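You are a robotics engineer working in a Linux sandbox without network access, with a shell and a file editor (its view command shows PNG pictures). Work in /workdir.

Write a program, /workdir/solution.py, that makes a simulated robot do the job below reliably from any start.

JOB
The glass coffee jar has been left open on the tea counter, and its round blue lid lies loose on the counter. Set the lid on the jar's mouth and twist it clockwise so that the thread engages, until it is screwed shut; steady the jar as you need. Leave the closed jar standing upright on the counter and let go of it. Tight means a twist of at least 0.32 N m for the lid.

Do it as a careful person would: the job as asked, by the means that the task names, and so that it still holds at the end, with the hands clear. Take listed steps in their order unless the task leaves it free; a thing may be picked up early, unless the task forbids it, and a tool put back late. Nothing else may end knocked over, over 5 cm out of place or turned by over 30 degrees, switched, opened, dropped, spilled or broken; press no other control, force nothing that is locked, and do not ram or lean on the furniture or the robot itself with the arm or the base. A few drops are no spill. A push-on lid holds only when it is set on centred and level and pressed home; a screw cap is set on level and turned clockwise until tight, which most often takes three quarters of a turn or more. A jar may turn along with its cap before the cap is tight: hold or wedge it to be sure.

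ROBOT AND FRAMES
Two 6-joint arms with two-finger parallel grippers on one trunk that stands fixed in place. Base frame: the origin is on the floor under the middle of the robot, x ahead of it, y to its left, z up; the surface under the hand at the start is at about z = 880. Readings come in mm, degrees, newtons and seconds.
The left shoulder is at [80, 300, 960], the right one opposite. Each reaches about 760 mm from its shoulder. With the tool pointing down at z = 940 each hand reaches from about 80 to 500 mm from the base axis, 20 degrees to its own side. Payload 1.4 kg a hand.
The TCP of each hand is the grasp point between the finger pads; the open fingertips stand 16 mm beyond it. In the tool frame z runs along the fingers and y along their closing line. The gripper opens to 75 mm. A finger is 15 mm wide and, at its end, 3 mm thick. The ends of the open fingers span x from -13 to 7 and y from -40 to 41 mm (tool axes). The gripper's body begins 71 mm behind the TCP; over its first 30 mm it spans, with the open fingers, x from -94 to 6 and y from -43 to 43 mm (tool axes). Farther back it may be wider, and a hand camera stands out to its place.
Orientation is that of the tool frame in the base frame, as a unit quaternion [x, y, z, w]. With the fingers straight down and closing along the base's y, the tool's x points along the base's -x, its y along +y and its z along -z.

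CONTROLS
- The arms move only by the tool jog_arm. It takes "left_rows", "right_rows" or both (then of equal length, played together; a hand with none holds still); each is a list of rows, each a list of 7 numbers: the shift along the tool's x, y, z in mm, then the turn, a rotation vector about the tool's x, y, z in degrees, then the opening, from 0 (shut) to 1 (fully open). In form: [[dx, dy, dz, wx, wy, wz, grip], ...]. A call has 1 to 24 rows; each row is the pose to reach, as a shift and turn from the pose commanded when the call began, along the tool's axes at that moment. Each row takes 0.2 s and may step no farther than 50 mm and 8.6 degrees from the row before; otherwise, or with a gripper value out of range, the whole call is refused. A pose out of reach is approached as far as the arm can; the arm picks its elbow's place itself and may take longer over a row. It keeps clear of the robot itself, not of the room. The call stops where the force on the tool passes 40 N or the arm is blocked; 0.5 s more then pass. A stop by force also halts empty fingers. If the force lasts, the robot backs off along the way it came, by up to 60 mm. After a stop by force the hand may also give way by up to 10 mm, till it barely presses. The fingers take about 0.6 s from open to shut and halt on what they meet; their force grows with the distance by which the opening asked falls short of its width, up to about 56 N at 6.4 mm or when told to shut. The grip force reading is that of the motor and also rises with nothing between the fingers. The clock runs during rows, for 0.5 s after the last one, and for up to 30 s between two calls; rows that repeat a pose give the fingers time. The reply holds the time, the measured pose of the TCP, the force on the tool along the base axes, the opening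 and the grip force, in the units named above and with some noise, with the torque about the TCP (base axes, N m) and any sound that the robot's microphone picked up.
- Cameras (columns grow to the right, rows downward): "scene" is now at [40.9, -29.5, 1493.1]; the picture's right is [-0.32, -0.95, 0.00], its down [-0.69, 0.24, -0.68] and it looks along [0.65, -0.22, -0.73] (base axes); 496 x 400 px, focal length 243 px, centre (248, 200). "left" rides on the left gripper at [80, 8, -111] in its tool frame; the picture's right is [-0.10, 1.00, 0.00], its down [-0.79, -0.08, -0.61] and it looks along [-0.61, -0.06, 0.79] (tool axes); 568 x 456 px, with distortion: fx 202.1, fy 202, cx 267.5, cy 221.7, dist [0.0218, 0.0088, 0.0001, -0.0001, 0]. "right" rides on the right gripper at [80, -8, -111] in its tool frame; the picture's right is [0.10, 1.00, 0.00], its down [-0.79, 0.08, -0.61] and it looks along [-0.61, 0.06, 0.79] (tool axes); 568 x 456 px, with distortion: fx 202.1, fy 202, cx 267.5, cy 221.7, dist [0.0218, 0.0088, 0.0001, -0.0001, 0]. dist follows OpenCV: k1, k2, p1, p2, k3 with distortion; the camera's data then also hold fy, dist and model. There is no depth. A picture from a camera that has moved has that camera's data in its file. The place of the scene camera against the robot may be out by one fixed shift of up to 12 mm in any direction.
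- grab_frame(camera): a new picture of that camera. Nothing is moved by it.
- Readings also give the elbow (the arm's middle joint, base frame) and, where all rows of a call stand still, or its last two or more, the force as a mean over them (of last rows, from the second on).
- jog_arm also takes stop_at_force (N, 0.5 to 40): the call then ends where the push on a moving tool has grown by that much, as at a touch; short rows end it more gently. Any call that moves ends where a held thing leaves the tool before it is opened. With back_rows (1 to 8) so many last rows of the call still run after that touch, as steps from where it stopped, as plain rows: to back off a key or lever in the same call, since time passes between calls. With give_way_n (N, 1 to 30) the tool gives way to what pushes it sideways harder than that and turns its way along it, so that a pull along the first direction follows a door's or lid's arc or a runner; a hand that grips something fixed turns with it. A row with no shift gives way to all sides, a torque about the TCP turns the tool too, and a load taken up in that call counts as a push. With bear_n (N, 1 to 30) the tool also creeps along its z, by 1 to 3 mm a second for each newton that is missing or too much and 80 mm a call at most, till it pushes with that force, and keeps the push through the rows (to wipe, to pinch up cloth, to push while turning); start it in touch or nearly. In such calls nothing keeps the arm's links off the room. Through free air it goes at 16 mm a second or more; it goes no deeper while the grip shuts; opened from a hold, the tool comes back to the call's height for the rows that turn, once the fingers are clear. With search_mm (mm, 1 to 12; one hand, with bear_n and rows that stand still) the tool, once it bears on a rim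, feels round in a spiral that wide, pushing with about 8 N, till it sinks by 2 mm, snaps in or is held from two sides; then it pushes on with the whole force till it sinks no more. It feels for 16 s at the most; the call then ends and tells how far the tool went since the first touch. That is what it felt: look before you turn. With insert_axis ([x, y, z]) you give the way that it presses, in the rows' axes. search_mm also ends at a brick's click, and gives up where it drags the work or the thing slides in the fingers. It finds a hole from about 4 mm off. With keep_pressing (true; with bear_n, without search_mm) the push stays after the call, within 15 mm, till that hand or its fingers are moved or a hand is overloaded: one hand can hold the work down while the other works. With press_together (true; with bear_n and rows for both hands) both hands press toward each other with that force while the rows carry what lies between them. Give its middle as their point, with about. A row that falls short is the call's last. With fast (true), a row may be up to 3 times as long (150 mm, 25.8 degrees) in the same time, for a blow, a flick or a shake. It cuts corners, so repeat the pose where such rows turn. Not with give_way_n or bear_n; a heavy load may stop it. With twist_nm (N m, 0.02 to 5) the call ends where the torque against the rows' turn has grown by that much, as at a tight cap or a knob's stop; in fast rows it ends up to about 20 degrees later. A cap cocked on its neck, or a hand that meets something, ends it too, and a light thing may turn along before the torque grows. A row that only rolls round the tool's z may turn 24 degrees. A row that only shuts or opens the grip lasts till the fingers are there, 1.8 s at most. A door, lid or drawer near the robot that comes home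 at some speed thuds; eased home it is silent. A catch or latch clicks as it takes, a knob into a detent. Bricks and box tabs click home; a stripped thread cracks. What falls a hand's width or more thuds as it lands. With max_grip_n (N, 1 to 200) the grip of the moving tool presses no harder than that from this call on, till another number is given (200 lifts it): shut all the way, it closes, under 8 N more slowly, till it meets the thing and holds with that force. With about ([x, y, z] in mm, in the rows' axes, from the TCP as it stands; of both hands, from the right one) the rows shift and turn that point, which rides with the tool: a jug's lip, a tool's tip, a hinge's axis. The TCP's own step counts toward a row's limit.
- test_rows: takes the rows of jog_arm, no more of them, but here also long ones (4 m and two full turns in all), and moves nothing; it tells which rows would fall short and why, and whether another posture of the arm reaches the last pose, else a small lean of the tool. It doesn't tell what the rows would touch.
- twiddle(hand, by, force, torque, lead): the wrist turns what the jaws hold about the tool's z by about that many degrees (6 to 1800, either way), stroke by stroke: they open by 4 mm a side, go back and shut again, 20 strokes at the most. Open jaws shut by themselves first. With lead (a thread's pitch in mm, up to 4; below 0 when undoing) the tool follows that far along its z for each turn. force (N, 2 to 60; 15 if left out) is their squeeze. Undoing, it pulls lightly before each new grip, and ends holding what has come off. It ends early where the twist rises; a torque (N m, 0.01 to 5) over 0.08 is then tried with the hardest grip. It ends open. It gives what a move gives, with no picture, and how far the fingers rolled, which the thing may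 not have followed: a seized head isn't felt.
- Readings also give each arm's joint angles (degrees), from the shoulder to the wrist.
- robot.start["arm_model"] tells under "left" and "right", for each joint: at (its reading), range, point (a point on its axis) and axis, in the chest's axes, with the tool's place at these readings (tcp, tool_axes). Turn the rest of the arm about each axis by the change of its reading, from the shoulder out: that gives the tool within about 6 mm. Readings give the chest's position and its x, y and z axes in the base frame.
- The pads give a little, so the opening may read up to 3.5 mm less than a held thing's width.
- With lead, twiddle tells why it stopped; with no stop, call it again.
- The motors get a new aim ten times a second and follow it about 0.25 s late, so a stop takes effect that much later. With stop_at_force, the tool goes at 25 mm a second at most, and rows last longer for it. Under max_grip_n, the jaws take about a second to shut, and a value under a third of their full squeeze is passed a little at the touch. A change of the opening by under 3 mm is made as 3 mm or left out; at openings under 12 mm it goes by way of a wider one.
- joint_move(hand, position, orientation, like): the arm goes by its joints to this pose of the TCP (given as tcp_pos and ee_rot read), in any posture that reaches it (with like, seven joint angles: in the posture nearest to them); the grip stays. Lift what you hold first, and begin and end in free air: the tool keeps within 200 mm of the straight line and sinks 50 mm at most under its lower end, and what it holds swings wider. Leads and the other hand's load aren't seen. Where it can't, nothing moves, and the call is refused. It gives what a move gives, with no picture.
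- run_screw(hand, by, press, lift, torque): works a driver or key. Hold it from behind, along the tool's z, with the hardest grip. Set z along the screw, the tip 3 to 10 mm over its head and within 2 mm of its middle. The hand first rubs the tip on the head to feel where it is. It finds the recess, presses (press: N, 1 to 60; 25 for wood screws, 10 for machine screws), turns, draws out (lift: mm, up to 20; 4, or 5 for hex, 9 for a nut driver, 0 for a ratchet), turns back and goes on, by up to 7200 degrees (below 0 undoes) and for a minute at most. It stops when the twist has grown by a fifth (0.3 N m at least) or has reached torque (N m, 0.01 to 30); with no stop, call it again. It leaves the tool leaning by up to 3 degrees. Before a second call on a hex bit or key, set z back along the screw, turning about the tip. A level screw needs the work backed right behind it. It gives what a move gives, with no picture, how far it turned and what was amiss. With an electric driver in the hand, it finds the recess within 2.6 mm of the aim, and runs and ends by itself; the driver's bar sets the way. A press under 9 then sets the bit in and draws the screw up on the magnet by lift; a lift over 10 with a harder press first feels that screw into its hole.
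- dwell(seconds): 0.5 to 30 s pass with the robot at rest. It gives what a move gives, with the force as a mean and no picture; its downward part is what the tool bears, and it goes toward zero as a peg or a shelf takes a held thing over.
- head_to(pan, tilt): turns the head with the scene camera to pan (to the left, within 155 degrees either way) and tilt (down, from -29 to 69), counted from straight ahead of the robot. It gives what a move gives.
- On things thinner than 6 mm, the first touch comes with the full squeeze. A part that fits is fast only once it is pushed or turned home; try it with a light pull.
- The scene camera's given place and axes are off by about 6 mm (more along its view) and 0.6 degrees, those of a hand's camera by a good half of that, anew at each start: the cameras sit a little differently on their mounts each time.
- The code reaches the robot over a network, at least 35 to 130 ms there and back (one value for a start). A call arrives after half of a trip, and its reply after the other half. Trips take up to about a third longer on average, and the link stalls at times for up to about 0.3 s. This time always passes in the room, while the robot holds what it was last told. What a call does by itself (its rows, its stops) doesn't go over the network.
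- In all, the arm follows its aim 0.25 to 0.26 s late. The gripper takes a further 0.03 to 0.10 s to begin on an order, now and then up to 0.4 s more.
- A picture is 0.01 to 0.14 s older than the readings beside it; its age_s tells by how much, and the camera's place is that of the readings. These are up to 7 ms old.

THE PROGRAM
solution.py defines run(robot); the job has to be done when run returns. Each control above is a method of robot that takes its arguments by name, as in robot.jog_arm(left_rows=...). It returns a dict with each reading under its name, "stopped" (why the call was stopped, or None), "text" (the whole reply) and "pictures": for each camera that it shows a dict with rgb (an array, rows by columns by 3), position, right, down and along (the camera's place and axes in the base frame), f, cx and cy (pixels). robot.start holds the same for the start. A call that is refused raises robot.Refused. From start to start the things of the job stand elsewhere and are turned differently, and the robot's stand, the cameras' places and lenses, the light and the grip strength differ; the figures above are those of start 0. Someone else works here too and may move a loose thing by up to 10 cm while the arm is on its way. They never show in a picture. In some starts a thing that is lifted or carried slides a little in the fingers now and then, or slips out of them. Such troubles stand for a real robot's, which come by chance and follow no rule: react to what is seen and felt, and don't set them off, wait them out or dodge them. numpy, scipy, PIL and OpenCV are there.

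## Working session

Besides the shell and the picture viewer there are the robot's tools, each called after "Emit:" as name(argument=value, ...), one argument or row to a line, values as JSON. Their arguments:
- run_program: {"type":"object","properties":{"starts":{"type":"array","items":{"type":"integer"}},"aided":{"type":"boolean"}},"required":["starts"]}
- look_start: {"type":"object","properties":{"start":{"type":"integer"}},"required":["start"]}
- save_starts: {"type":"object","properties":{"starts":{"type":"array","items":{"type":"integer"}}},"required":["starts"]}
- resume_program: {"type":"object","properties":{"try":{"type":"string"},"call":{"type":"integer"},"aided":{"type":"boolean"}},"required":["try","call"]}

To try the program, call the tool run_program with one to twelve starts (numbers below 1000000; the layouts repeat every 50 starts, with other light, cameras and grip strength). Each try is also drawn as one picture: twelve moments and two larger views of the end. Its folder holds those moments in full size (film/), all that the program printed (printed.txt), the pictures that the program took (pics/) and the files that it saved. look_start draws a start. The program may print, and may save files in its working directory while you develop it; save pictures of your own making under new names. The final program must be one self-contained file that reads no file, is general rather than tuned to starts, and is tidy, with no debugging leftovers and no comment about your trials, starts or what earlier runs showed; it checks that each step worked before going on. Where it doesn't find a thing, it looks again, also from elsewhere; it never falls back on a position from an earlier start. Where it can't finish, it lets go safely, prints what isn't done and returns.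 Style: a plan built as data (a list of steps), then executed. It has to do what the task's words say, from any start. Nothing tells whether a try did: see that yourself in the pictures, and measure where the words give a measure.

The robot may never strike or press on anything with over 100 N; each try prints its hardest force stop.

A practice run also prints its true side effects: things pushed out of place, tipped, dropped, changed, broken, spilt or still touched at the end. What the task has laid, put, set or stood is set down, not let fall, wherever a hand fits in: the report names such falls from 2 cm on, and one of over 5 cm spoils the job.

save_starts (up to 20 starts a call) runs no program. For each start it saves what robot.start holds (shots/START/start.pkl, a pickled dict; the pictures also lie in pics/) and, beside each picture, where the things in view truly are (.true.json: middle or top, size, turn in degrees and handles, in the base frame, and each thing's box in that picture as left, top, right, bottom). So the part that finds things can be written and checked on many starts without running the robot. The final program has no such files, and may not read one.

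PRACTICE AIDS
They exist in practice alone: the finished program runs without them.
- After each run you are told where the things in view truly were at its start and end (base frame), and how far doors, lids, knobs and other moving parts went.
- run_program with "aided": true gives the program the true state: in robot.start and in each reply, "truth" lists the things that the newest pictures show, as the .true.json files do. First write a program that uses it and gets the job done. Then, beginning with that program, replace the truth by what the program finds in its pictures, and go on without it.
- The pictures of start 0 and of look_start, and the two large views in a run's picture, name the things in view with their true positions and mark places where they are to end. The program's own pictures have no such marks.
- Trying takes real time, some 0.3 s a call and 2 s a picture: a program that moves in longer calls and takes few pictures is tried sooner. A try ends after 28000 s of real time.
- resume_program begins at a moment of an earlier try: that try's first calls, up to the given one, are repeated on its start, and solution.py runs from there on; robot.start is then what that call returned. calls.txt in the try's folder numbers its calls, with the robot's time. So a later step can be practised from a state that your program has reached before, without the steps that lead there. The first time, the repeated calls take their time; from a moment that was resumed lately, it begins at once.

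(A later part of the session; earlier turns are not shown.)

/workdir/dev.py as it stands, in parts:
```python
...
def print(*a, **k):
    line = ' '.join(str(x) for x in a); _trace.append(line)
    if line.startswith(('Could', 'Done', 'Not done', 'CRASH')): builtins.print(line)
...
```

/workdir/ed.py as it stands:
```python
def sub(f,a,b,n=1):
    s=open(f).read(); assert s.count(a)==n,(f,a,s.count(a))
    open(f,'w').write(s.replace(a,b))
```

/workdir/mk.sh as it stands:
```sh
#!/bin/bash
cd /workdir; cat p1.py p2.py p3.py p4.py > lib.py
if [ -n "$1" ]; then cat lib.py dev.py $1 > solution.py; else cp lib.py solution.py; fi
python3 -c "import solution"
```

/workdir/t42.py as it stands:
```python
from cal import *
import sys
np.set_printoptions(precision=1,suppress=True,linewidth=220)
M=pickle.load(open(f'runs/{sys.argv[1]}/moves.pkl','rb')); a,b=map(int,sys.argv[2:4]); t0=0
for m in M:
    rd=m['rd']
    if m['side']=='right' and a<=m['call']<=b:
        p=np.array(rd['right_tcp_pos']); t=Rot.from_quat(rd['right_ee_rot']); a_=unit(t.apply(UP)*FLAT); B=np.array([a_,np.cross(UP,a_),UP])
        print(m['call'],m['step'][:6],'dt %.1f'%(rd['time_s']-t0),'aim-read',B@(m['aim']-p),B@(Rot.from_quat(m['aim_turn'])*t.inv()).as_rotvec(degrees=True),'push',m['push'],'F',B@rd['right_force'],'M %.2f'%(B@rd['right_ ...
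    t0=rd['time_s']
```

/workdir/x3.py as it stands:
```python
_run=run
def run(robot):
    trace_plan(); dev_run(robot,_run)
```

Emit:
run_program(
  starts=[40,41,42,43,44,45,46,47,48,49],
)

```text
start 40: the program ran to its end; ended at 235 s after 156 calls; force stops 0; side effects: none; picture: runs/041_start40/film.png
truly, at the start (base frame, mm): coffee jar middle [607.0, -72.0, 961.0], turned -63.0 degrees; lid middle [631.0, 161.0, 893.0], turned 6.0 degrees; microwave door middle [573.0, -593.0, 1021.0], turned to 0.0 degrees (shut 0.0, open 100.0); microwave turntable middle [739.0, -585.0, 928.0], turned to 0.0 degrees (shut 0.0, open 90.0)
truly, at the end (base frame, mm): coffee jar middle [616.0, -73.0, 961.0], turned -64.0 degrees; microwave door middle [573.0, -593.0, 1021.0], turned to 0.0 degrees (shut 0.0, open 100.0); lid middle [616.0, -73.0, 1033.0], turned 73.0 degrees
truly, parts that move: microwave door turns from 0 (shut) to 100 (open) degrees: 0 at the start, 0 to 0 on the way, 0 at the end; microwave turntable turns from 0 (shut) to 90 (open) degrees: 0 at the start, 0 to 0 on the way, 0 at the end; tea counter drawer 1 slides from 0 (shut) to 391 (open) mm: 0 at the start, 0 to 0 on the way, 0 at the end; tea counter drawer 2 slides from 0 (shut) to 391 (open) mm: -0 at the start, -0 to -0 on the way, -0 at the end; kettle switch turns from 0 (shut) to 14 (open) degrees: 0 at the start, 0 to 0 on the way, 0 at the end
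Done: the lid is screwed tight and the jar stands on the counter.

start 41: the program ran to its end; ended at 218 s after 143 calls; force stops 0; side effects: none; picture: runs/041_start41/film.png
truly, at the start (base frame, mm): coffee jar middle [508.0, -164.0, 961.0], turned -173.0 degrees; lid middle [577.0, 64.0, 893.0], turned -4.0 degrees; tea counter drawer 1 middle [659.0, -123.0, 710.0], slid to 0.0 (shut 0.0, open 391.0); microwave door middle [390.0, -668.0, 1021.0], turned to 0.0 degrees (shut 0.0, open 100.0); kettle switch middle [746.0, 535.0, 918.0], turned to 0.0 degrees (shut 0.0, open 14.0)
truly, at the end (base frame, mm): coffee jar middle [527.0, -166.0, 961.0], turned -175.0 degrees; lid middle [527.0, -166.0, 1033.0], turned 59.0 degrees; microwave door middle [390.0, -668.0, 1021.0], turned to 0.0 degrees (shut 0.0, open 100.0); microwave turntable middle [554.0, -689.0, 928.0], turned to 0.0 degrees (shut 0.0, open 90.0)
truly, parts that move: tea counter drawer 1 slides from 0 (shut) to 391 (open) mm: 0 at the start, 0 to 0 on the way, 0 at the end; microwave door turns from 0 (shut) to 100 (open) degrees: 0 at the start, 0 to 0 on the way, 0 at the end; kettle switch turns from 0 (shut) to 14 (open) degrees: 0 at the start, 0 to 0 on the way, 0 at the end; microwave turntable turns from 0 (shut) to 90 (open) degrees: 0 at the start, 0 to 0 on the way, 0 at the end; tea counter drawer 2 slides from 0 (shut) to 391 (open) mm: -0 at the start, -0 to -0 on the way, -0 at the end
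Done: the lid is screwed tight and the jar stands on the counter.

start 42: the program ran to its end; ended at 241 s after 162 calls; force stops 0; side effects: none; picture: runs/041_start42/film.png
truly, at the start (base frame, mm): coffee jar middle [571.0, -208.0, 961.0], turned 90.0 degrees; lid middle [615.0, 41.0, 893.0], turned -5.0 degrees; tea counter drawer 1 middle [693.0, -147.0, 710.0], slid to 0.0 (shut 0.0, open 391.0); microwave door middle [415.0, -687.0, 1021.0], turned to 0.0 degrees (shut 0.0, open 100.0)
truly, at the end (base frame, mm): coffee jar middle [551.0, -205.0, 961.0], turned 88.0 degrees; lid middle [551.0, -205.0, 1033.0], turned 58.0 degrees; microwave door middle [415.0, -687.0, 1021.0], turned to 0.0 degrees (shut 0.0, open 100.0)
truly, parts that move: tea counter drawer 1 slides from 0 (shut) to 391 (open) mm: 0 at the start, 0 to 0 on the way, 0 at the end; microwave door turns from 0 (shut) to 100 (open) degrees: 0 at the start, 0 to 0 on the way, 0 at the end; tea counter drawer 2 slides from 0 (shut) to 391 (open) mm: -0 at the start, -0 to -0 on the way, -0 at the end; kettle switch turns from 0 (shut) to 14 (open) degrees: 0 at the start, 0 to 0 on the way, 0 at the end; kettle lid turns from 0 (shut) to 82 (open) degrees: -0 at the start, -0 to -0 on the way, -0 at the end
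Done: the lid is screwed tight and the jar stands on the counter.

start 43: the program ran to its end; ended at 231 s after 158 calls; force stops 0; side effects: none; picture: runs/041_start43/film.png
truly, at the start (base frame, mm): coffee jar middle [579.0, -209.0, 961.0], turned -35.0 degrees; lid middle [646.0, 15.0, 893.0], turned -4.0 degrees; tea counter drawer 1 middle [727.0, -172.0, 710.0], slid to 0.0 (shut 0.0, open 391.0); microwave door middle [457.0, -716.0, 1021.0], turned to 0.0 degrees (shut 0.0, open 100.0)
truly, at the end (base frame, mm): coffee jar middle [589.0, -215.0, 961.0], turned -37.0 degrees; lid middle [589.0, -215.0, 1033.0], turned 62.0 degrees; microwave door middle [457.0, -716.0, 1021.0], turned to 0.0 degrees (shut 0.0, open 100.0)
truly, parts that move: tea counter drawer 1 slides from 0 (shut) to 391 (open) mm: 0 at the start, 0 to 0 on the way, 0 at the end; microwave door turns from 0 (shut) to 100 (open) degrees: 0 at the start, 0 to 0 on the way, 0 at the end; tea counter drawer 2 slides from 0 (shut) to 391 (open) mm: -0 at the start, -0 to -0 on the way, -0 at the end; kettle switch turns from 0 (shut) to 14 (open) degrees: 0 at the start, 0 to 0 on the way, 0 at the end; kettle lid turns from 0 (shut) to 82 (open) degrees: -0 at the start, -0 to -0 on the way, -0 at the end
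Done: the lid is screwed tight and the jar stands on the counter.

start 44: the program ran to its end; ended at 436 s after 320 calls; force stops 0; side effects: none; picture: runs/041_start44/film.png
truly, at the start (base frame, mm): coffee jar middle [575.0, -92.0, 961.0], turned 93.0 degrees; lid middle [593.0, 186.0, 893.0], turned 6.0 degrees; microwave door middle [536.0, -567.0, 1021.0], turned to 0.0 degrees (shut 0.0, open 100.0); microwave turntable middle [701.0, -560.0, 928.0], turned to 0.0 degrees (shut 0.0, open 90.0)
truly, at the end (base frame, mm): coffee jar middle [584.0, -87.0, 961.0], turned 89.0 degrees; microwave door middle [536.0, -567.0, 1021.0], turned to 0.0 degrees (shut 0.0, open 100.0); lid middle [584.0, -87.0, 1033.0], turned 55.0 degrees
truly, parts that move: microwave door turns from 0 (shut) to 100 (open) degrees: 0 at the start, 0 to 0 on the way, 0 at the end; microwave turntable turns from 0 (shut) to 90 (open) degrees: 0 at the start, 0 to 0 on the way, 0 at the end; tea counter drawer 1 slides from 0 (shut) to 391 (open) mm: 0 at the start, 0 to 0 on the way, 0 at the end; tea counter drawer 2 slides from 0 (shut) to 391 (open) mm: -0 at the start, -0 to -0 on the way, -0 at the end; kettle switch turns from 0 (shut) to 14 (open) degrees: 0 at the start, 0 to 0 on the way, 0 at the end
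Could not stand the jar between the hands: stopped in row 9 (right hand): the held thing left the tool; the commanded pose is now the measured one.
Could not stand the jar between the hands: stopped in row 6 (right hand): the held thing left the tool; the commanded pose is now the measured one.
Could not stand the jar between the hands: stopped in row 5 (right hand): the held thing left the tool; the commanded pose is now the measured one.
Could not take the hands out of the view: stopped in row 1 (right hand): the held thing left the tool; the commanded pose is now the measured one.
Could not stand the jar between the hands: the right hand does not get to where it was sent.
Could not put the jar back where it stood: stopped in row 6 (right hand): the held thing left the tool; the commanded pose is now the measured one.
Could not take the hands out of the view: stopped in row 1 (right hand): the held thing left the tool; the commanded pose is now the measured one.
Could not put the jar back where it stood: stopped in row 2 (right hand): the held thing left the tool; the commanded pose is now the measured one.
Done: the lid is screwed tight and the jar stands on the counter.

start 45: the program ran to its end; ended at 184 s after 130 calls; force stops 0; side effects: none; picture: runs/041_start45/film.png
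truly, at the start (base frame, mm): coffee jar middle [551.0, -75.0, 961.0], turned -1.0 degrees; lid middle [594.0, 68.0, 893.0], turned 3.0 degrees; kettle switch middle [698.0, 557.0, 918.0], turned to 0.0 degrees (shut 0.0, open 14.0); tea counter drawer 1 middle [700.0, -106.0, 710.0], slid to 0.0 (shut 0.0, open 391.0); microwave door middle [506.0, -683.0, 1021.0], turned to 0.0 degrees (shut 0.0, open 100.0)
truly, at the end (base frame, mm): coffee jar middle [549.0, 68.0, 961.0], turned 9.0 degrees; lid middle [549.0, 68.0, 1033.0], turned 87.0 degrees; microwave door middle [506.0, -683.0, 1021.0], turned to 0.0 degrees (shut 0.0, open 100.0)
truly, parts that move: kettle switch turns from 0 (shut) to 14 (open) degrees: 0 at the start, 0 to 0 on the way, 0 at the end; tea counter drawer 1 slides from 0 (shut) to 391 (open) mm: 0 at the start, 0 to 0 on the way, 0 at the end; microwave door turns from 0 (shut) to 100 (open) degrees: 0 at the start, 0 to 0 on the way, 0 at the end; tea counter drawer 2 slides from 0 (shut) to 391 (open) mm: -0 at the start, -0 to -0 on the way, -0 at the end
Done: the lid is screwed tight and the jar stands on the counter.

start 46: the program ran to its end; ended at 267 s after 187 calls; force stops 0; side effects: none; picture: runs/041_start46/film.png
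truly, at the start (base frame, mm): coffee jar middle [587.0, 6.0, 961.0], turned -15.0 degrees; lid middle [608.0, 117.0, 893.0], turned 4.0 degrees; microwave door middle [533.0, -634.0, 1021.0], turned to 0.0 degrees (shut 0.0, open 100.0); kettle switch middle [705.0, 609.0, 918.0], turned to 0.0 degrees (shut 0.0, open 14.0); tea counter drawer 1 middle [717.0, -55.0, 710.0], slid to 0.0 (shut 0.0, open 391.0)
truly, at the end (base frame, mm): coffee jar middle [566.0, 112.0, 961.0], turned -13.0 degrees; lid middle [566.0, 112.0, 1033.0], turned 92.0 degrees; microwave door middle [533.0, -634.0, 1021.0], turned to 0.0 degrees (shut 0.0, open 100.0)
truly, parts that move: microwave door turns from 0 (shut) to 100 (open) degrees: 0 at the start, 0 to 0 on the way, 0 at the end; kettle switch turns from 0 (shut) to 14 (open) degrees: 0 at the start, 0 to 0 on the way, 0 at the end; tea counter drawer 1 slides from 0 (shut) to 391 (open) mm: 0 at the start, 0 to 0 on the way, 0 at the end; tea counter drawer 2 slides from 0 (shut) to 391 (open) mm: -0 at the start, -0 to -0 on the way, -0 at the end
Could not move the jar away from the lid: stopped in row 2 (right hand): the held thing left the tool; the commanded pose is now the measured one.
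Could not stand the jar between the hands: stopped in row 8 (right hand): the held thing left the tool; the commanded pose is now the measured one.
Done: the lid is screwed tight and the jar stands on the counter.

start 47: the program ran to its end; ended at 246 s after 158 calls; force stops 0; side effects: none; picture: runs/041_start47/film.png
truly, at the start (base frame, mm): coffee jar middle [592.0, -154.0, 961.0], turned 86.0 degrees; lid middle [627.0, 102.0, 893.0], turned 4.0 degrees; microwave door middle [551.0, -650.0, 1021.0], turned to 0.0 degrees (shut 0.0, open 100.0); kettle switch middle [725.0, 593.0, 918.0], turned to 0.0 degrees (shut 0.0, open 14.0); tea counter drawer 1 middle [736.0, -71.0, 710.0], slid to 0.0 (shut 0.0, open 391.0)
truly, at the end (base frame, mm): coffee jar middle [603.0, -157.0, 961.0], turned 77.0 degrees; lid middle [603.0, -157.0, 1033.0], turned 61.0 degrees; microwave door middle [551.0, -650.0, 1021.0], turned to 0.0 degrees (shut 0.0, open 100.0)
truly, parts that move: microwave door turns from 0 (shut) to 100 (open) degrees: 0 at the start, 0 to 0 on the way, 0 at the end; kettle switch turns from 0 (shut) to 14 (open) degrees: 0 at the start, 0 to 0 on the way, 0 at the end; tea counter drawer 1 slides from 0 (shut) to 391 (open) mm: 0 at the start, 0 to 0 on the way, 0 at the end; tea counter drawer 2 slides from 0 (shut) to 391 (open) mm: -0 at the start, -0 to -0 on the way, -0 at the end; kettle lid turns from 0 (shut) to 82 (open) degrees: -0 at the start, -0 to -0 on the way, -0 at the end
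Done: the lid is screwed tight and the jar stands on the counter.

start 48: the program ran to its end; ended at 196 s after 137 calls; force stops 0; side effects: none; picture: runs/041_start48/film.png
truly, at the start (base frame, mm): coffee jar middle [543.0, -27.0, 961.0], turned 8.0 degrees; lid middle [613.0, 94.0, 893.0], turned 0.0 degrees; microwave door middle [481.0, -650.0, 1021.0], turned to 0.0 degrees (shut 0.0, open 100.0); tea counter drawer 1 middle [709.0, -86.0, 710.0], slid to 0.0 (shut 0.0, open 391.0); kettle switch middle [746.0, 576.0, 918.0], turned to 0.0 degrees (shut 0.0, open 14.0)
truly, at the end (base frame, mm): coffee jar middle [572.0, 117.0, 961.0], turned 18.0 degrees; lid middle [572.0, 117.0, 1033.0], turned 82.0 degrees; microwave door middle [481.0, -650.0, 1021.0], turned to 0.0 degrees (shut 0.0, open 100.0)
truly, parts that move: microwave door turns from 0 (shut) to 100 (open) degrees: 0 at the start, 0 to 0 on the way, 0 at the end; tea counter drawer 1 slides from 0 (shut) to 391 (open) mm: 0 at the start, 0 to 0 on the way, 0 at the end; kettle switch turns from 0 (shut) to 14 (open) degrees: 0 at the start, 0 to 0 on the way, 0 at the end; tea counter drawer 2 slides from 0 (shut) to 391 (open) mm: -0 at the start, -0 to -0 on the way, -0 at the end
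Done: the lid is screwed tight and the jar stands on the counter.

start 49: the program ran to its end; ended at 198 s after 132 calls; force stops 0; side effects: none; picture: runs/041_start49/film.png
truly, at the start (base frame, mm): coffee jar middle [542.0, -59.0, 961.0], turned 94.0 degrees; lid middle [571.0, 81.0, 893.0], turned 3.0 degrees; tea counter drawer 1 middle [676.0, -94.0, 710.0], slid to 0.0 (shut 0.0, open 391.0); kettle switch middle [681.0, 570.0, 918.0], turned to 0.0 degrees (shut 0.0, open 14.0); microwave door middle [476.0, -668.0, 1021.0], turned to 0.0 degrees (shut 0.0, open 100.0)
truly, at the end (base frame, mm): coffee jar middle [530.0, 47.0, 961.0], turned 102.0 degrees; lid middle [530.0, 47.0, 1033.0], turned 83.0 degrees; microwave door middle [476.0, -668.0, 1021.0], turned to 0.0 degrees (shut 0.0, open 100.0)
truly, parts that move: tea counter drawer 1 slides from 0 (shut) to 391 (open) mm: 0 at the start, 0 to 0 on the way, 0 at the end; kettle switch turns from 0 (shut) to 14 (open) degrees: 0 at the start, 0 to 0 on the way, 0 at the end; microwave door turns from 0 (shut) to 100 (open) degrees: 0 at the start, 0 to 0 on the way, 0 at the end; tea counter drawer 2 slides from 0 (shut) to 391 (open) mm: -0 at the start, -0 to -0 on the way, -0 at the end
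Done: the lid is screwed tight and the jar stands on the counter.
```

```bash
cd /workdir; python3 - <<'E'
import cv2,numpy as np
T=[]
for s in range(40,50):
    im=cv2.imread(f'/workdir/runs/041_start{s}/film.png')[660:900,130:510].copy(); cv2.putText(im,str(s),(4,16),0,.6,(0,0,255),2); T.append(im)
T+=[T[0]*0]*2
cv2.imwrite('/workdir/my/ends41.png',np.vstack([np.hstack(T[i:i+4]) for i in (0,4,8)]))
E
```

```text
(no output)
```

View /workdir/runs/041_start44/film.png

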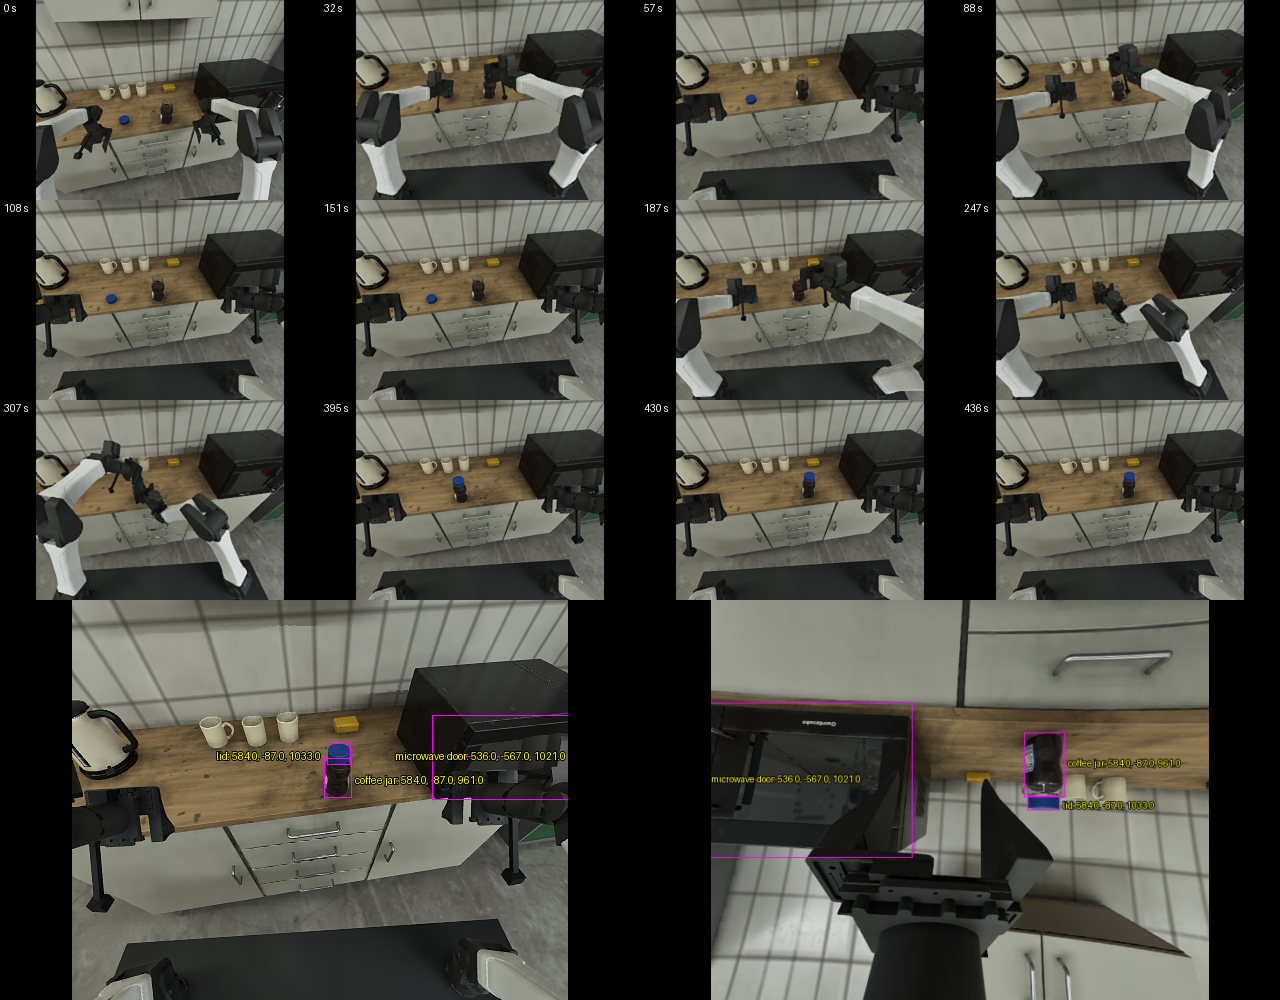

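View /workdir/my/ends41.png

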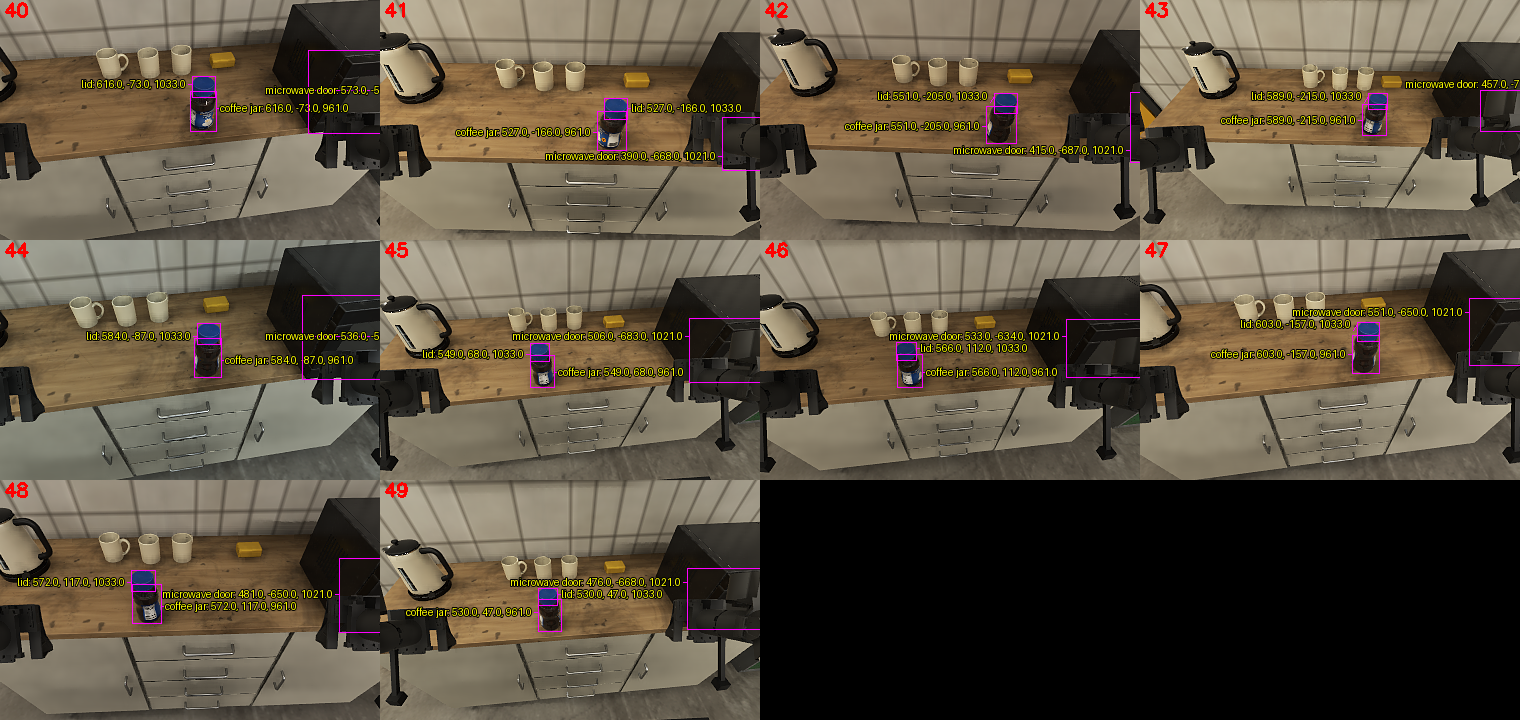

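```bash
cd /workdir && grep -B9 -A3 joint_move runs/041_start44/calls.txt | cut -c1-100; ./mk.sh x3.py
```

```text
127 170.4 s jog_arm
128 171.4 s jog_arm
129 172.3 s jog_arm
130 173.0 s jog_arm
131 174.2 s jog_arm
132 175.4 s jog_arm
133 176.1 s jog_arm
134 177.7 s jog_arm
135 178.7 s jog_arm
136 179.3 s joint_move
137 180.0 s jog_arm
138 181.4 s jog_arm
139 183.8 s jog_arm
```

Emit:
run_program(
  starts=[44],
  aided=true,
)

```text
start 44: the program ran to its end; ended at 216 s after 147 calls; force stops 0; side effects: none; picture: runs/042_start44/film.png
truly, at the start (base frame, mm): coffee jar middle [575.0, -92.0, 961.0], turned 93.0 degrees; lid middle [593.0, 186.0, 893.0], turned 6.0 degrees; microwave door middle [536.0, -567.0, 1021.0], turned to 0.0 degrees (shut 0.0, open 100.0); microwave turntable middle [701.0, -560.0, 928.0], turned to 0.0 degrees (shut 0.0, open 90.0)
truly, at the end (base frame, mm): coffee jar middle [585.0, -92.0, 961.0], turned 94.0 degrees; microwave door middle [536.0, -567.0, 1021.0], turned to 0.0 degrees (shut 0.0, open 100.0); lid middle [585.0, -92.0, 1033.0], turned 62.0 degrees
truly, parts that move: microwave door turns from 0 (shut) to 100 (open) degrees: 0 at the start, 0 to 0 on the way, 0 at the end; microwave turntable turns from 0 (shut) to 90 (open) degrees: 0 at the start, 0 to 0 on the way, 0 at the end; tea counter drawer 1 slides from 0 (shut) to 391 (open) mm: 0 at the start, 0 to 0 on the way, 0 at the end; tea counter drawer 2 slides from 0 (shut) to 391 (open) mm: -0 at the start, -0 to -0 on the way, -0 at the end; kettle switch turns from 0 (shut) to 14 (open) degrees: 0 at the start, 0 to 0 on the way, 0 at the end
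Done: the lid is screwed tight and the jar stands on the counter.
```

```bash
cd /workdir && cat > x25.py <<'E'
def run(robot):
    s=robot.start; builtins.print({k[6:]:s[k] for k in ('right_tcp_pos','right_joint angles','right_force','right_finger_gap')},[(t['name'],t['centre'],t['tilt']) for t in s['truth'] if t['name'] in ('coffee jar',)])
E
./mk.sh x25.py; sed -n 108,126p runs/041_start44/calls.txt | tr '\n' ';'; grep -A9 "STEP bring_jar" runs/042_start44/trace.txt | cut -c1-135; python3 t42.py 042_start44 16 36 | cut -c1-100
```

```text
108 147.3 s jog_arm;109 149.7 s jog_arm;110 150.8 s head_to;111 150.8 s grab_frame;112 154.7 s jog_arm;113 154.7 s grab_frame;114 157.1 s jog_arm;115 157.1 s grab_frame;116 158.9 s jog_arm;117 160.3 s jog_arm;118 161.6 s jog_arm;119 162.8 s jog_arm;120 164.8 s jog_arm;121 166.0 s jog_arm;122 166.0 s grab_frame;123 167.8 s jog_arm;124 167.9 s grab_frame;125 169.2 s jog_arm;126 169.3 s grab_frame;STEP bring_jar
   mv 29 r 6 F p-4.5 [ 579.7  -93.7 1039.9] h22 err [-1.1 -0.5 -5.1] 0.7 Mz 0.03 -0.03 g 64.5 57.8 jar [574, -94, 966] y93 t1 lid [558,
   mv 30 r 1 F p-4.5 [ 579.3  -91.4 1042.3] h22 err [-0.6  1.8 -2.7] 0.7 Mz 0.06 0.0 g 64.5 57.8 jar [574, -93, 967] y93 t1 lid [558, 2
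   mv 31 r 19 F p-4.5 [ 560.3   89.3 1045.9] h39 err [-1.3 -0.1  0.8] 0.2 Mz 0.04 -0.02 g 64.5 57.3 jar [555, 87, 970] y112 t0 lid [558
   mv 32 r 6 c p-4.5 [ 562.7   90.6 1038. ] h39 err [ 2.7 -0.5  6. ] 1.1 Mz 0.06 -0.02 g 64.5 57.3 jar [558, 89, 962] y112 t1 lid [558,
   mv 35 r 9 F p0.0 [ 485.8   28.7 1036.7] h38 err [2.5 0.5 1.4] 0.1 Mz 0.03 -0.06 g 64.5 75.0 jar [559, 90, 961] y112 t0 lid [558, 284
  done call 35 t 49.5 gaps 64.5 75.0 jar [559, 90, 961] y112 t0 lid [558, 284, 909] y16 t0
STEP take_waist
   mv 36 r 4 F p0.0 [ 457.2   31.9 1032.3] h31 err [-0.3 -0.8  2.3] 0.5 Mz 0.02 0.01 g 64.5 75.0 jar [559, 90, 961] y112 t0 lid [558, 2
   fit 7 right 141 [562.1  92.6 881.7] q 0.48 off [ 2.9 -1.   1.9] jar [559, 90, 961] y112 t0 lid [558, 284, 909] y16 t0
16 take_n dt 1.1 aim-read [ 0.7  0.6 -2.6] [0.3 0.3 0.1] push 0.0 F [-1.3 -0.2  0. ] M -0.07
29 bring_ dt 1.9 aim-read [10.1  1.7 60.6] [ 0.1 -9.8  0.2] push -4.5 F [ 4.5  0.5 -4.2] M -0.01
30 bring_ dt 0.8 aim-read [10.6  0.2 64.5] [ -0.  -10.8   0.2] push -4.5 F [ 5.2 -1.8 -4.6] M 0.10
31 bring_ dt 4.4 aim-read [11.3  1.  54.8] [-0.3 -9.2  0.3] push -4.5 F [-11.3  -0.7  -8.8] M -0.19
32 bring_ dt 1.7 aim-read [ 7.9  1.5 46.4] [-0.4 -8.   0.3] push -4.5 F [ 5.1 -1.1 -1.1] M 0.13
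33 bring_ dt 1.6 aim-read [0.5 1.3 2.2] [ 0.  -0.2  0.1] push 0.0 F [-0.5  1.2  0.2] M 0.37
34 bring_ dt 1.2 aim-read [1.2 1.1 2.8] [-0.1 -0.5  0.2] push 0.0 F [-2.8 -0.7 -1.4] M -0.04
35 bring_ dt 2.3 aim-read [-2.9 -0.5  5. ] [-0.1 -1.   0.2] push 0.0 F [ 8.6 -1.   2. ] M 0.06
36 take_w dt 1.4 aim-read [-1.3  0.6 -8.9] [-0.4  0.7 -0.3] push 0.0 F [ 2.5 -0.4  2.3] M 0.10
```

Emit:
resume_program(
  try="041_start44",
  call=134,
  aided=true,
)

```text
start 44: the program ran to its end; ended at 178 s after 0 calls; force stops 0; side effects: coffee jar is still touched; coffee jar/cap is still touched; picture: runs/043_start44/film.png
truly, at the start (base frame, mm): coffee jar middle [575.0, -92.0, 961.0], turned 93.0 degrees; lid middle [593.0, 186.0, 893.0], turned 6.0 degrees; microwave door middle [536.0, -567.0, 1021.0], turned to 0.0 degrees (shut 0.0, open 100.0); microwave turntable middle [701.0, -560.0, 928.0], turned to 0.0 degrees (shut 0.0, open 90.0)
truly, at the end (base frame, mm): coffee jar middle [560.0, -23.0, 962.0], turned 101.0 degrees; lid middle [557.0, 283.0, 911.0], turned 14.0 degrees; mug middle [868.0, 348.0, 927.0], turned -81.0 degrees; mug middle [882.0, 209.0, 927.0], turned 2.0 degrees; mug middle [896.0, 69.0, 927.0], turned -29.0 degrees; tea counter drawer 1 middle [706.0, 16.0, 710.0], slid to 0.0 (shut 0.0, open 391.0); kitchen sponge middle [929.0, -162.0, 900.0]; kettle switch middle [677.0, 679.0, 918.0], turned to 0.0 degrees (shut 0.0, open 14.0)
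truly, parts that move: microwave door turns from 0 (shut) to 100 (open) degrees: 0 at the start, 0 to 0 on the way, 0 at the end; microwave turntable turns from 0 (shut) to 90 (open) degrees: 0 at the start, 0 to 0 on the way, 0 at the end; tea counter drawer 1 slides from 0 (shut) to 391 (open) mm: 0 at the start, 0 to 0 on the way, 0 at the end; tea counter drawer 2 slides from 0 (shut) to 391 (open) mm: -0 at the start, -0 to -0 on the way, -0 at the end; kettle switch turns from 0 (shut) to 14 (open) degrees: 0 at the start, 0 to 0 on the way, 0 at the end
{'tcp_pos': [558.7, -18.2, 1050.4], 'joint angles': [29.5, 21.1, 0.0, 88.4, 2.3, 89.5, -2.2], 'force': [-5.9, -3.3, -7.4], 'finger_gap': 57.8} [('coffee jar', [560.0, -23.0, 962.0], 1)]
```

Emit:
resume_program(
  try="041_start44",
  call=135,
  aided=true,
)

```text
start 44: the program ran to its end; ended at 179 s after 0 calls; force stops 0; side effects: coffee jar/cap is still touched; picture: runs/044_start44/film.png
truly, at the start (base frame, mm): coffee jar middle [575.0, -92.0, 961.0], turned 93.0 degrees; lid middle [593.0, 186.0, 893.0], turned 6.0 degrees; microwave door middle [536.0, -567.0, 1021.0], turned to 0.0 degrees (shut 0.0, open 100.0); microwave turntable middle [701.0, -560.0, 928.0], turned to 0.0 degrees (shut 0.0, open 90.0)
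truly, at the end (base frame, mm): coffee jar middle [560.0, -22.0, 961.0], turned 99.0 degrees; lid middle [557.0, 283.0, 911.0], turned 14.0 degrees; mug middle [868.0, 348.0, 927.0], turned -81.0 degrees; mug middle [882.0, 209.0, 927.0], turned 2.0 degrees; mug middle [896.0, 69.0, 927.0], turned -29.0 degrees; tea counter drawer 1 middle [706.0, 16.0, 710.0], slid to 0.0 (shut 0.0, open 391.0); kettle switch middle [677.0, 679.0, 918.0], turned to 0.0 degrees (shut 0.0, open 14.0); kitchen sponge middle [929.0, -162.0, 900.0]
truly, parts that move: microwave door turns from 0 (shut) to 100 (open) degrees: 0 at the start, 0 to 0 on the way, 0 at the end; microwave turntable turns from 0 (shut) to 90 (open) degrees: 0 at the start, 0 to 0 on the way, 0 at the end; tea counter drawer 1 slides from 0 (shut) to 391 (open) mm: 0 at the start, 0 to 0 on the way, 0 at the end; kettle switch turns from 0 (shut) to 14 (open) degrees: 0 at the start, 0 to 0 on the way, 0 at the end
{'tcp_pos': [567.3, -13.6, 1102.0], 'joint angles': [29.3, 19.1, 0.0, 86.8, -2.8, 89.0, -2.0], 'force': [1.9, 1.7, -1.7], 'finger_gap': 48.3} [('coffee jar', [560.0, -22.0, 961.0], 0)]
```

```bash
cd /workdir && python3 -c "
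from ed import sub
sub('p4.py','ROUNDS = 10','ROUNDS = 20')" && ./mk.sh && diff solution.py solution_v6.py; cp solution.py solution_v7.py; md5sum solution.py
```

```text
616c616
< ROUNDS = 20
---
> ROUNDS = 10
72e1f4b5d85ae4269b8aab5cb1f235f3  solution.py
```

Emit:
run_program(
  starts=[90,91,92,93,94,95,96,97,98,99],
)

```text
start 90: the program ran to its end; ended at 282 s after 193 calls; force stops 0; side effects: none; picture: runs/045_start90/film.png
truly, at the start (base frame, mm): coffee jar middle [607.0, -72.0, 961.0], turned -63.0 degrees; lid middle [631.0, 161.0, 893.0], turned 6.0 degrees; microwave door middle [573.0, -593.0, 1021.0], turned to 0.0 degrees (shut 0.0, open 100.0); microwave turntable middle [739.0, -585.0, 928.0], turned to 0.0 degrees (shut 0.0, open 90.0)
truly, at the end (base frame, mm): coffee jar middle [616.0, -73.0, 961.0], turned -63.0 degrees; microwave door middle [573.0, -593.0, 1021.0], turned to 0.0 degrees (shut 0.0, open 100.0); lid middle [616.0, -73.0, 1033.0], turned 71.0 degrees
truly, parts that move: microwave door turns from 0 (shut) to 100 (open) degrees: 0 at the start, 0 to 0 on the way, 0 at the end; microwave turntable turns from 0 (shut) to 90 (open) degrees: 0 at the start, 0 to 0 on the way, 0 at the end; tea counter drawer 1 slides from 0 (shut) to 391 (open) mm: 0 at the start, 0 to 0 on the way, 0 at the end; tea counter drawer 2 slides from 0 (shut) to 391 (open) mm: -0 at the start, -0 to -0 on the way, -0 at the end; kettle switch turns from 0 (shut) to 14 (open) degrees: 0 at the start, 0 to 0 on the way, 0 at the end; kettle lid turns from 0 (shut) to 82 (open) degrees: -0 at the start, -0 to -0 on the way, -0 at the end
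Could not stand the jar between the hands: stopped in row 1 (right hand): the held thing left the tool; the commanded pose is now the measured one.
Done: the lid is screwed tight and the jar stands on the counter.

start 91: the program ran to its end; ended at 215 s after 155 calls; force stops 0; side effects: none; picture: runs/045_start91/film.png
truly, at the start (base frame, mm): coffee jar middle [508.0, -164.0, 961.0], turned -173.0 degrees; lid middle [577.0, 64.0, 893.0], turned -4.0 degrees; tea counter drawer 1 middle [659.0, -123.0, 710.0], slid to 0.0 (shut 0.0, open 391.0); microwave door middle [390.0, -668.0, 1021.0], turned to 0.0 degrees (shut 0.0, open 100.0); kettle switch middle [746.0, 535.0, 918.0], turned to 0.0 degrees (shut 0.0, open 14.0)
truly, at the end (base frame, mm): coffee jar middle [524.0, 14.0, 961.0], turned -158.0 degrees; microwave door middle [390.0, -668.0, 1021.0], turned to 0.0 degrees (shut 0.0, open 100.0); lid middle [524.0, 14.0, 1033.0], turned 80.0 degrees; microwave turntable middle [554.0, -689.0, 928.0], turned to 0.0 degrees (shut 0.0, open 90.0)
truly, parts that move: tea counter drawer 1 slides from 0 (shut) to 391 (open) mm: 0 at the start, 0 to 0 on the way, 0 at the end; microwave door turns from 0 (shut) to 100 (open) degrees: 0 at the start, 0 to 0 on the way, 0 at the end; kettle switch turns from 0 (shut) to 14 (open) degrees: 0 at the start, 0 to 0 on the way, 0 at the end; microwave turntable turns from 0 (shut) to 90 (open) degrees: 0 at the start, 0 to 0 on the way, 0 at the end; tea counter drawer 2 slides from 0 (shut) to 391 (open) mm: -0 at the start, -0 to -0 on the way, -0 at the end
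Could not put the jar back where it stood: stopped in row 5 (right hand): the held thing left the tool; the commanded pose is now the measured one.
Done: the lid is screwed tight and the jar stands on the counter.

start 92: the program ran to its end; ended at 226 s after 154 calls; force stops 0; side effects: none; picture: runs/045_start92/film.png
truly, at the start (base frame, mm): coffee jar middle [571.0, -208.0, 961.0], turned 90.0 degrees; lid middle [615.0, 41.0, 893.0], turned -5.0 degrees; tea counter drawer 1 middle [693.0, -147.0, 710.0], slid to 0.0 (shut 0.0, open 391.0); microwave door middle [415.0, -687.0, 1021.0], turned to 0.0 degrees (shut 0.0, open 100.0)
truly, at the end (base frame, mm): coffee jar middle [549.0, -205.0, 961.0], turned 87.0 degrees; lid middle [549.0, -205.0, 1033.0], turned 63.0 degrees; microwave door middle [415.0, -687.0, 1021.0], turned to 0.0 degrees (shut 0.0, open 100.0)
truly, parts that move: tea counter drawer 1 slides from 0 (shut) to 391 (open) mm: 0 at the start, 0 to 0 on the way, 0 at the end; microwave door turns from 0 (shut) to 100 (open) degrees: 0 at the start, 0 to 0 on the way, 0 at the end; tea counter drawer 2 slides from 0 (shut) to 391 (open) mm: -0 at the start, -0 to -0 on the way, -0 at the end; kettle switch turns from 0 (shut) to 14 (open) degrees: 0 at the start, 0 to 0 on the way, 0 at the end; kettle lid turns from 0 (shut) to 82 (open) degrees: -0 at the start, -0 to -0 on the way, -0 at the end
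Done: the lid is screwed tight and the jar stands on the counter.

start 93: the program ran to its end; ended at 229 s after 155 calls; force stops 0; side effects: none; picture: runs/045_start93/film.png
truly, at the start (base frame, mm): coffee jar middle [579.0, -209.0, 961.0], turned -35.0 degrees; lid middle [646.0, 15.0, 893.0], turned -4.0 degrees; tea counter drawer 1 middle [727.0, -172.0, 710.0], slid to 0.0 (shut 0.0, open 391.0); microwave door middle [457.0, -716.0, 1021.0], turned to 0.0 degrees (shut 0.0, open 100.0)
truly, at the end (base frame, mm): coffee jar middle [594.0, -213.0, 961.0], turned -37.0 degrees; lid middle [594.0, -213.0, 1033.0], turned 62.0 degrees; microwave door middle [457.0, -716.0, 1021.0], turned to 0.0 degrees (shut 0.0, open 100.0)
truly, parts that move: tea counter drawer 1 slides from 0 (shut) to 391 (open) mm: 0 at the start, 0 to 0 on the way, 0 at the end; microwave door turns from 0 (shut) to 100 (open) degrees: 0 at the start, 0 to 0 on the way, 0 at the end; tea counter drawer 2 slides from 0 (shut) to 391 (open) mm: -0 at the start, -0 to -0 on the way, -0 at the end; kettle switch turns from 0 (shut) to 14 (open) degrees: 0 at the start, 0 to 0 on the way, 0 at the end; kettle lid turns from 0 (shut) to 82 (open) degrees: -0 at the start, -0 to -0 on the way, -0 at the end
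Done: the lid is screwed tight and the jar stands on the counter.

start 94: the program ran to its end; ended at 234 s after 154 calls; force stops 0; side effects: none; picture: runs/045_start94/film.png
truly, at the start (base frame, mm): coffee jar middle [575.0, -92.0, 961.0], turned 93.0 degrees; lid middle [593.0, 186.0, 893.0], turned 6.0 degrees; microwave door middle [536.0, -567.0, 1021.0], turned to 0.0 degrees (shut 0.0, open 100.0); microwave turntable middle [701.0, -560.0, 928.0], turned to 0.0 degrees (shut 0.0, open 90.0)
truly, at the end (base frame, mm): coffee jar middle [582.0, -90.0, 961.0], turned 96.0 degrees; microwave door middle [536.0, -567.0, 1021.0], turned to 0.0 degrees (shut 0.0, open 100.0); lid middle [582.0, -90.0, 1033.0], turned 67.0 degrees
truly, parts that move: microwave door turns from 0 (shut) to 100 (open) degrees: 0 at the start, 0 to 0 on the way, 0 at the end; microwave turntable turns from 0 (shut) to 90 (open) degrees: 0 at the start, 0 to 0 on the way, 0 at the end; tea counter drawer 1 slides from 0 (shut) to 391 (open) mm: 0 at the start, 0 to 0 on the way, 0 at the end; tea counter drawer 2 slides from 0 (shut) to 391 (open) mm: -0 at the start, -0 to -0 on the way, -0 at the end; kettle switch turns from 0 (shut) to 14 (open) degrees: 0 at the start, 0 to 0 on the way, 0 at the end
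Done: the lid is screwed tight and the jar stands on the counter.

start 95: the program ran to its end; ended at 237 s after 158 calls; force stops 0; side effects: none; picture: runs/045_start95/film.png
truly, at the start (base frame, mm): coffee jar middle [551.0, -75.0, 961.0], turned -1.0 degrees; lid middle [594.0, 68.0, 893.0], turned 3.0 degrees; kettle switch middle [698.0, 557.0, 918.0], turned to 0.0 degrees (shut 0.0, open 14.0); tea counter drawer 1 middle [700.0, -106.0, 710.0], slid to 0.0 (shut 0.0, open 391.0); microwave door middle [506.0, -683.0, 1021.0], turned to 0.0 degrees (shut 0.0, open 100.0)
truly, at the end (base frame, mm): coffee jar middle [563.0, -75.0, 961.0], turned -2.0 degrees; lid middle [563.0, -75.0, 1033.0], turned 78.0 degrees; microwave door middle [506.0, -683.0, 1021.0], turned to 0.0 degrees (shut 0.0, open 100.0)
truly, parts that move: kettle switch turns from 0 (shut) to 14 (open) degrees: 0 at the start, 0 to 0 on the way, 0 at the end; tea counter drawer 1 slides from 0 (shut) to 391 (open) mm: 0 at the start, 0 to 0 on the way, 0 at the end; microwave door turns from 0 (shut) to 100 (open) degrees: 0 at the start, 0 to 0 on the way, 0 at the end; tea counter drawer 2 slides from 0 (shut) to 391 (open) mm: -0 at the start, -0 to -0 on the way, -0 at the end; kettle lid turns from 0 (shut) to 82 (open) degrees: -0 at the start, -0 to -0 on the way, -0 at the end
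Done: the lid is screwed tight and the jar stands on the counter.

start 96: the program ran to its end; ended at 187 s after 133 calls; force stops 0; side effects: none; picture: runs/045_start96/film.png
truly, at the start (base frame, mm): coffee jar middle [587.0, 6.0, 961.0], turned -15.0 degrees; lid middle [608.0, 117.0, 893.0], turned 4.0 degrees; microwave door middle [533.0, -634.0, 1021.0], turned to 0.0 degrees (shut 0.0, open 100.0); tea counter drawer 1 middle [717.0, -55.0, 710.0], slid to 0.0 (shut 0.0, open 391.0); kettle switch middle [705.0, 609.0, 918.0], turned to 0.0 degrees (shut 0.0, open 14.0)
truly, at the end (base frame, mm): coffee jar middle [565.0, 117.0, 961.0], turned -7.0 degrees; lid middle [565.0, 117.0, 1033.0], turned 92.0 degrees; microwave door middle [533.0, -634.0, 1021.0], turned to 0.0 degrees (shut 0.0, open 100.0)
truly, parts that move: microwave door turns from 0 (shut) to 100 (open) degrees: 0 at the start, 0 to 0 on the way, 0 at the end; tea counter drawer 1 slides from 0 (shut) to 391 (open) mm: 0 at the start, 0 to 0 on the way, 0 at the end; kettle switch turns from 0 (shut) to 14 (open) degrees: 0 at the start, 0 to 0 on the way, 0 at the end; tea counter drawer 2 slides from 0 (shut) to 391 (open) mm: -0 at the start, -0 to -0 on the way, -0 at the end
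Done: the lid is screwed tight and the jar stands on the counter.

start 97: the program ran to its end; ended at 232 s after 155 calls; force stops 0; side effects: none; picture: runs/045_start97/film.png
truly, at the start (base frame, mm): coffee jar middle [592.0, -154.0, 961.0], turned 86.0 degrees; lid middle [627.0, 102.0, 893.0], turned 4.0 degrees; microwave door middle [551.0, -650.0, 1021.0], turned to 0.0 degrees (shut 0.0, open 100.0); kettle switch middle [725.0, 593.0, 918.0], turned to 0.0 degrees (shut 0.0, open 14.0); tea counter drawer 1 middle [736.0, -71.0, 710.0], slid to 0.0 (shut 0.0, open 391.0)
truly, at the end (base frame, mm): coffee jar middle [604.0, -152.0, 961.0], turned 80.0 degrees; lid middle [604.0, -152.0, 1033.0], turned 66.0 degrees; microwave door middle [551.0, -650.0, 1021.0], turned to 0.0 degrees (shut 0.0, open 100.0)
truly, parts that move: microwave door turns from 0 (shut) to 100 (open) degrees: 0 at the start, 0 to 0 on the way, 0 at the end; kettle switch turns from 0 (shut) to 14 (open) degrees: 0 at the start, 0 to 0 on the way, 0 at the end; tea counter drawer 1 slides from 0 (shut) to 391 (open) mm: 0 at the start, 0 to 0 on the way, 0 at the end; tea counter drawer 2 slides from 0 (shut) to 391 (open) mm: -0 at the start, -0 to -0 on the way, -0 at the end; kettle lid turns from 0 (shut) to 82 (open) degrees: -0 at the start, -0 to -0 on the way, -0 at the end
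Done: the lid is screwed tight and the jar stands on the counter.

start 98: the program ran to its end; ended at 202 s after 139 calls; force stops 0; side effects: none; picture: runs/045_start98/film.png
truly, at the start (base frame, mm): coffee jar middle [543.0, -27.0, 961.0], turned 8.0 degrees; lid middle [613.0, 94.0, 893.0], turned 0.0 degrees; microwave door middle [481.0, -650.0, 1021.0], turned to 0.0 degrees (shut 0.0, open 100.0); tea counter drawer 1 middle [709.0, -86.0, 710.0], slid to 0.0 (shut 0.0, open 391.0); kettle switch middle [746.0, 576.0, 918.0], turned to 0.0 degrees (shut 0.0, open 14.0)
truly, at the end (base frame, mm): coffee jar middle [573.0, 109.0, 961.0], turned 18.0 degrees; lid middle [573.0, 109.0, 1033.0], turned 89.0 degrees; microwave door middle [481.0, -650.0, 1021.0], turned to 0.0 degrees (shut 0.0, open 100.0)
truly, parts that move: microwave door turns from 0 (shut) to 100 (open) degrees: 0 at the start, 0 to 0 on the way, 0 at the end; tea counter drawer 1 slides from 0 (shut) to 391 (open) mm: 0 at the start, 0 to 0 on the way, 0 at the end; kettle switch turns from 0 (shut) to 14 (open) degrees: 0 at the start, 0 to 0 on the way, 0 at the end; tea counter drawer 2 slides from 0 (shut) to 391 (open) mm: -0 at the start, -0 to -0 on the way, -0 at the end; kettle lid turns from 0 (shut) to 82 (open) degrees: -0 at the start, -0 to -0 on the way, -0 at the end
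Done: the lid is screwed tight and the jar stands on the counter.

start 99: the program ran to its end; ended at 183 s after 129 calls; force stops 0; side effects: none; picture: runs/045_start99/film.png
truly, at the start (base frame, mm): coffee jar middle [542.0, -59.0, 961.0], turned 94.0 degrees; lid middle [571.0, 81.0, 893.0], turned 3.0 degrees; tea counter drawer 1 middle [676.0, -94.0, 710.0], slid to 0.0 (shut 0.0, open 391.0); kettle switch middle [681.0, 570.0, 918.0], turned to 0.0 degrees (shut 0.0, open 14.0); microwave door middle [476.0, -668.0, 1021.0], turned to 0.0 degrees (shut 0.0, open 100.0)
truly, at the end (base frame, mm): coffee jar middle [524.0, 62.0, 961.0], turned 106.0 degrees; lid middle [524.0, 62.0, 1033.0], turned 87.0 degrees; microwave door middle [476.0, -668.0, 1021.0], turned to 0.0 degrees (shut 0.0, open 100.0)
truly, parts that move: tea counter drawer 1 slides from 0 (shut) to 391 (open) mm: 0 at the start, 0 to 0 on the way, 0 at the end; kettle switch turns from 0 (shut) to 14 (open) degrees: 0 at the start, 0 to 0 on the way, 0 at the end; microwave door turns from 0 (shut) to 100 (open) degrees: 0 at the start, 0 to 0 on the way, 0 at the end; tea counter drawer 2 slides from 0 (shut) to 391 (open) mm: -0 at the start, -0 to -0 on the way, -0 at the end
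Done: the lid is screwed tight and the jar stands on the counter.
```

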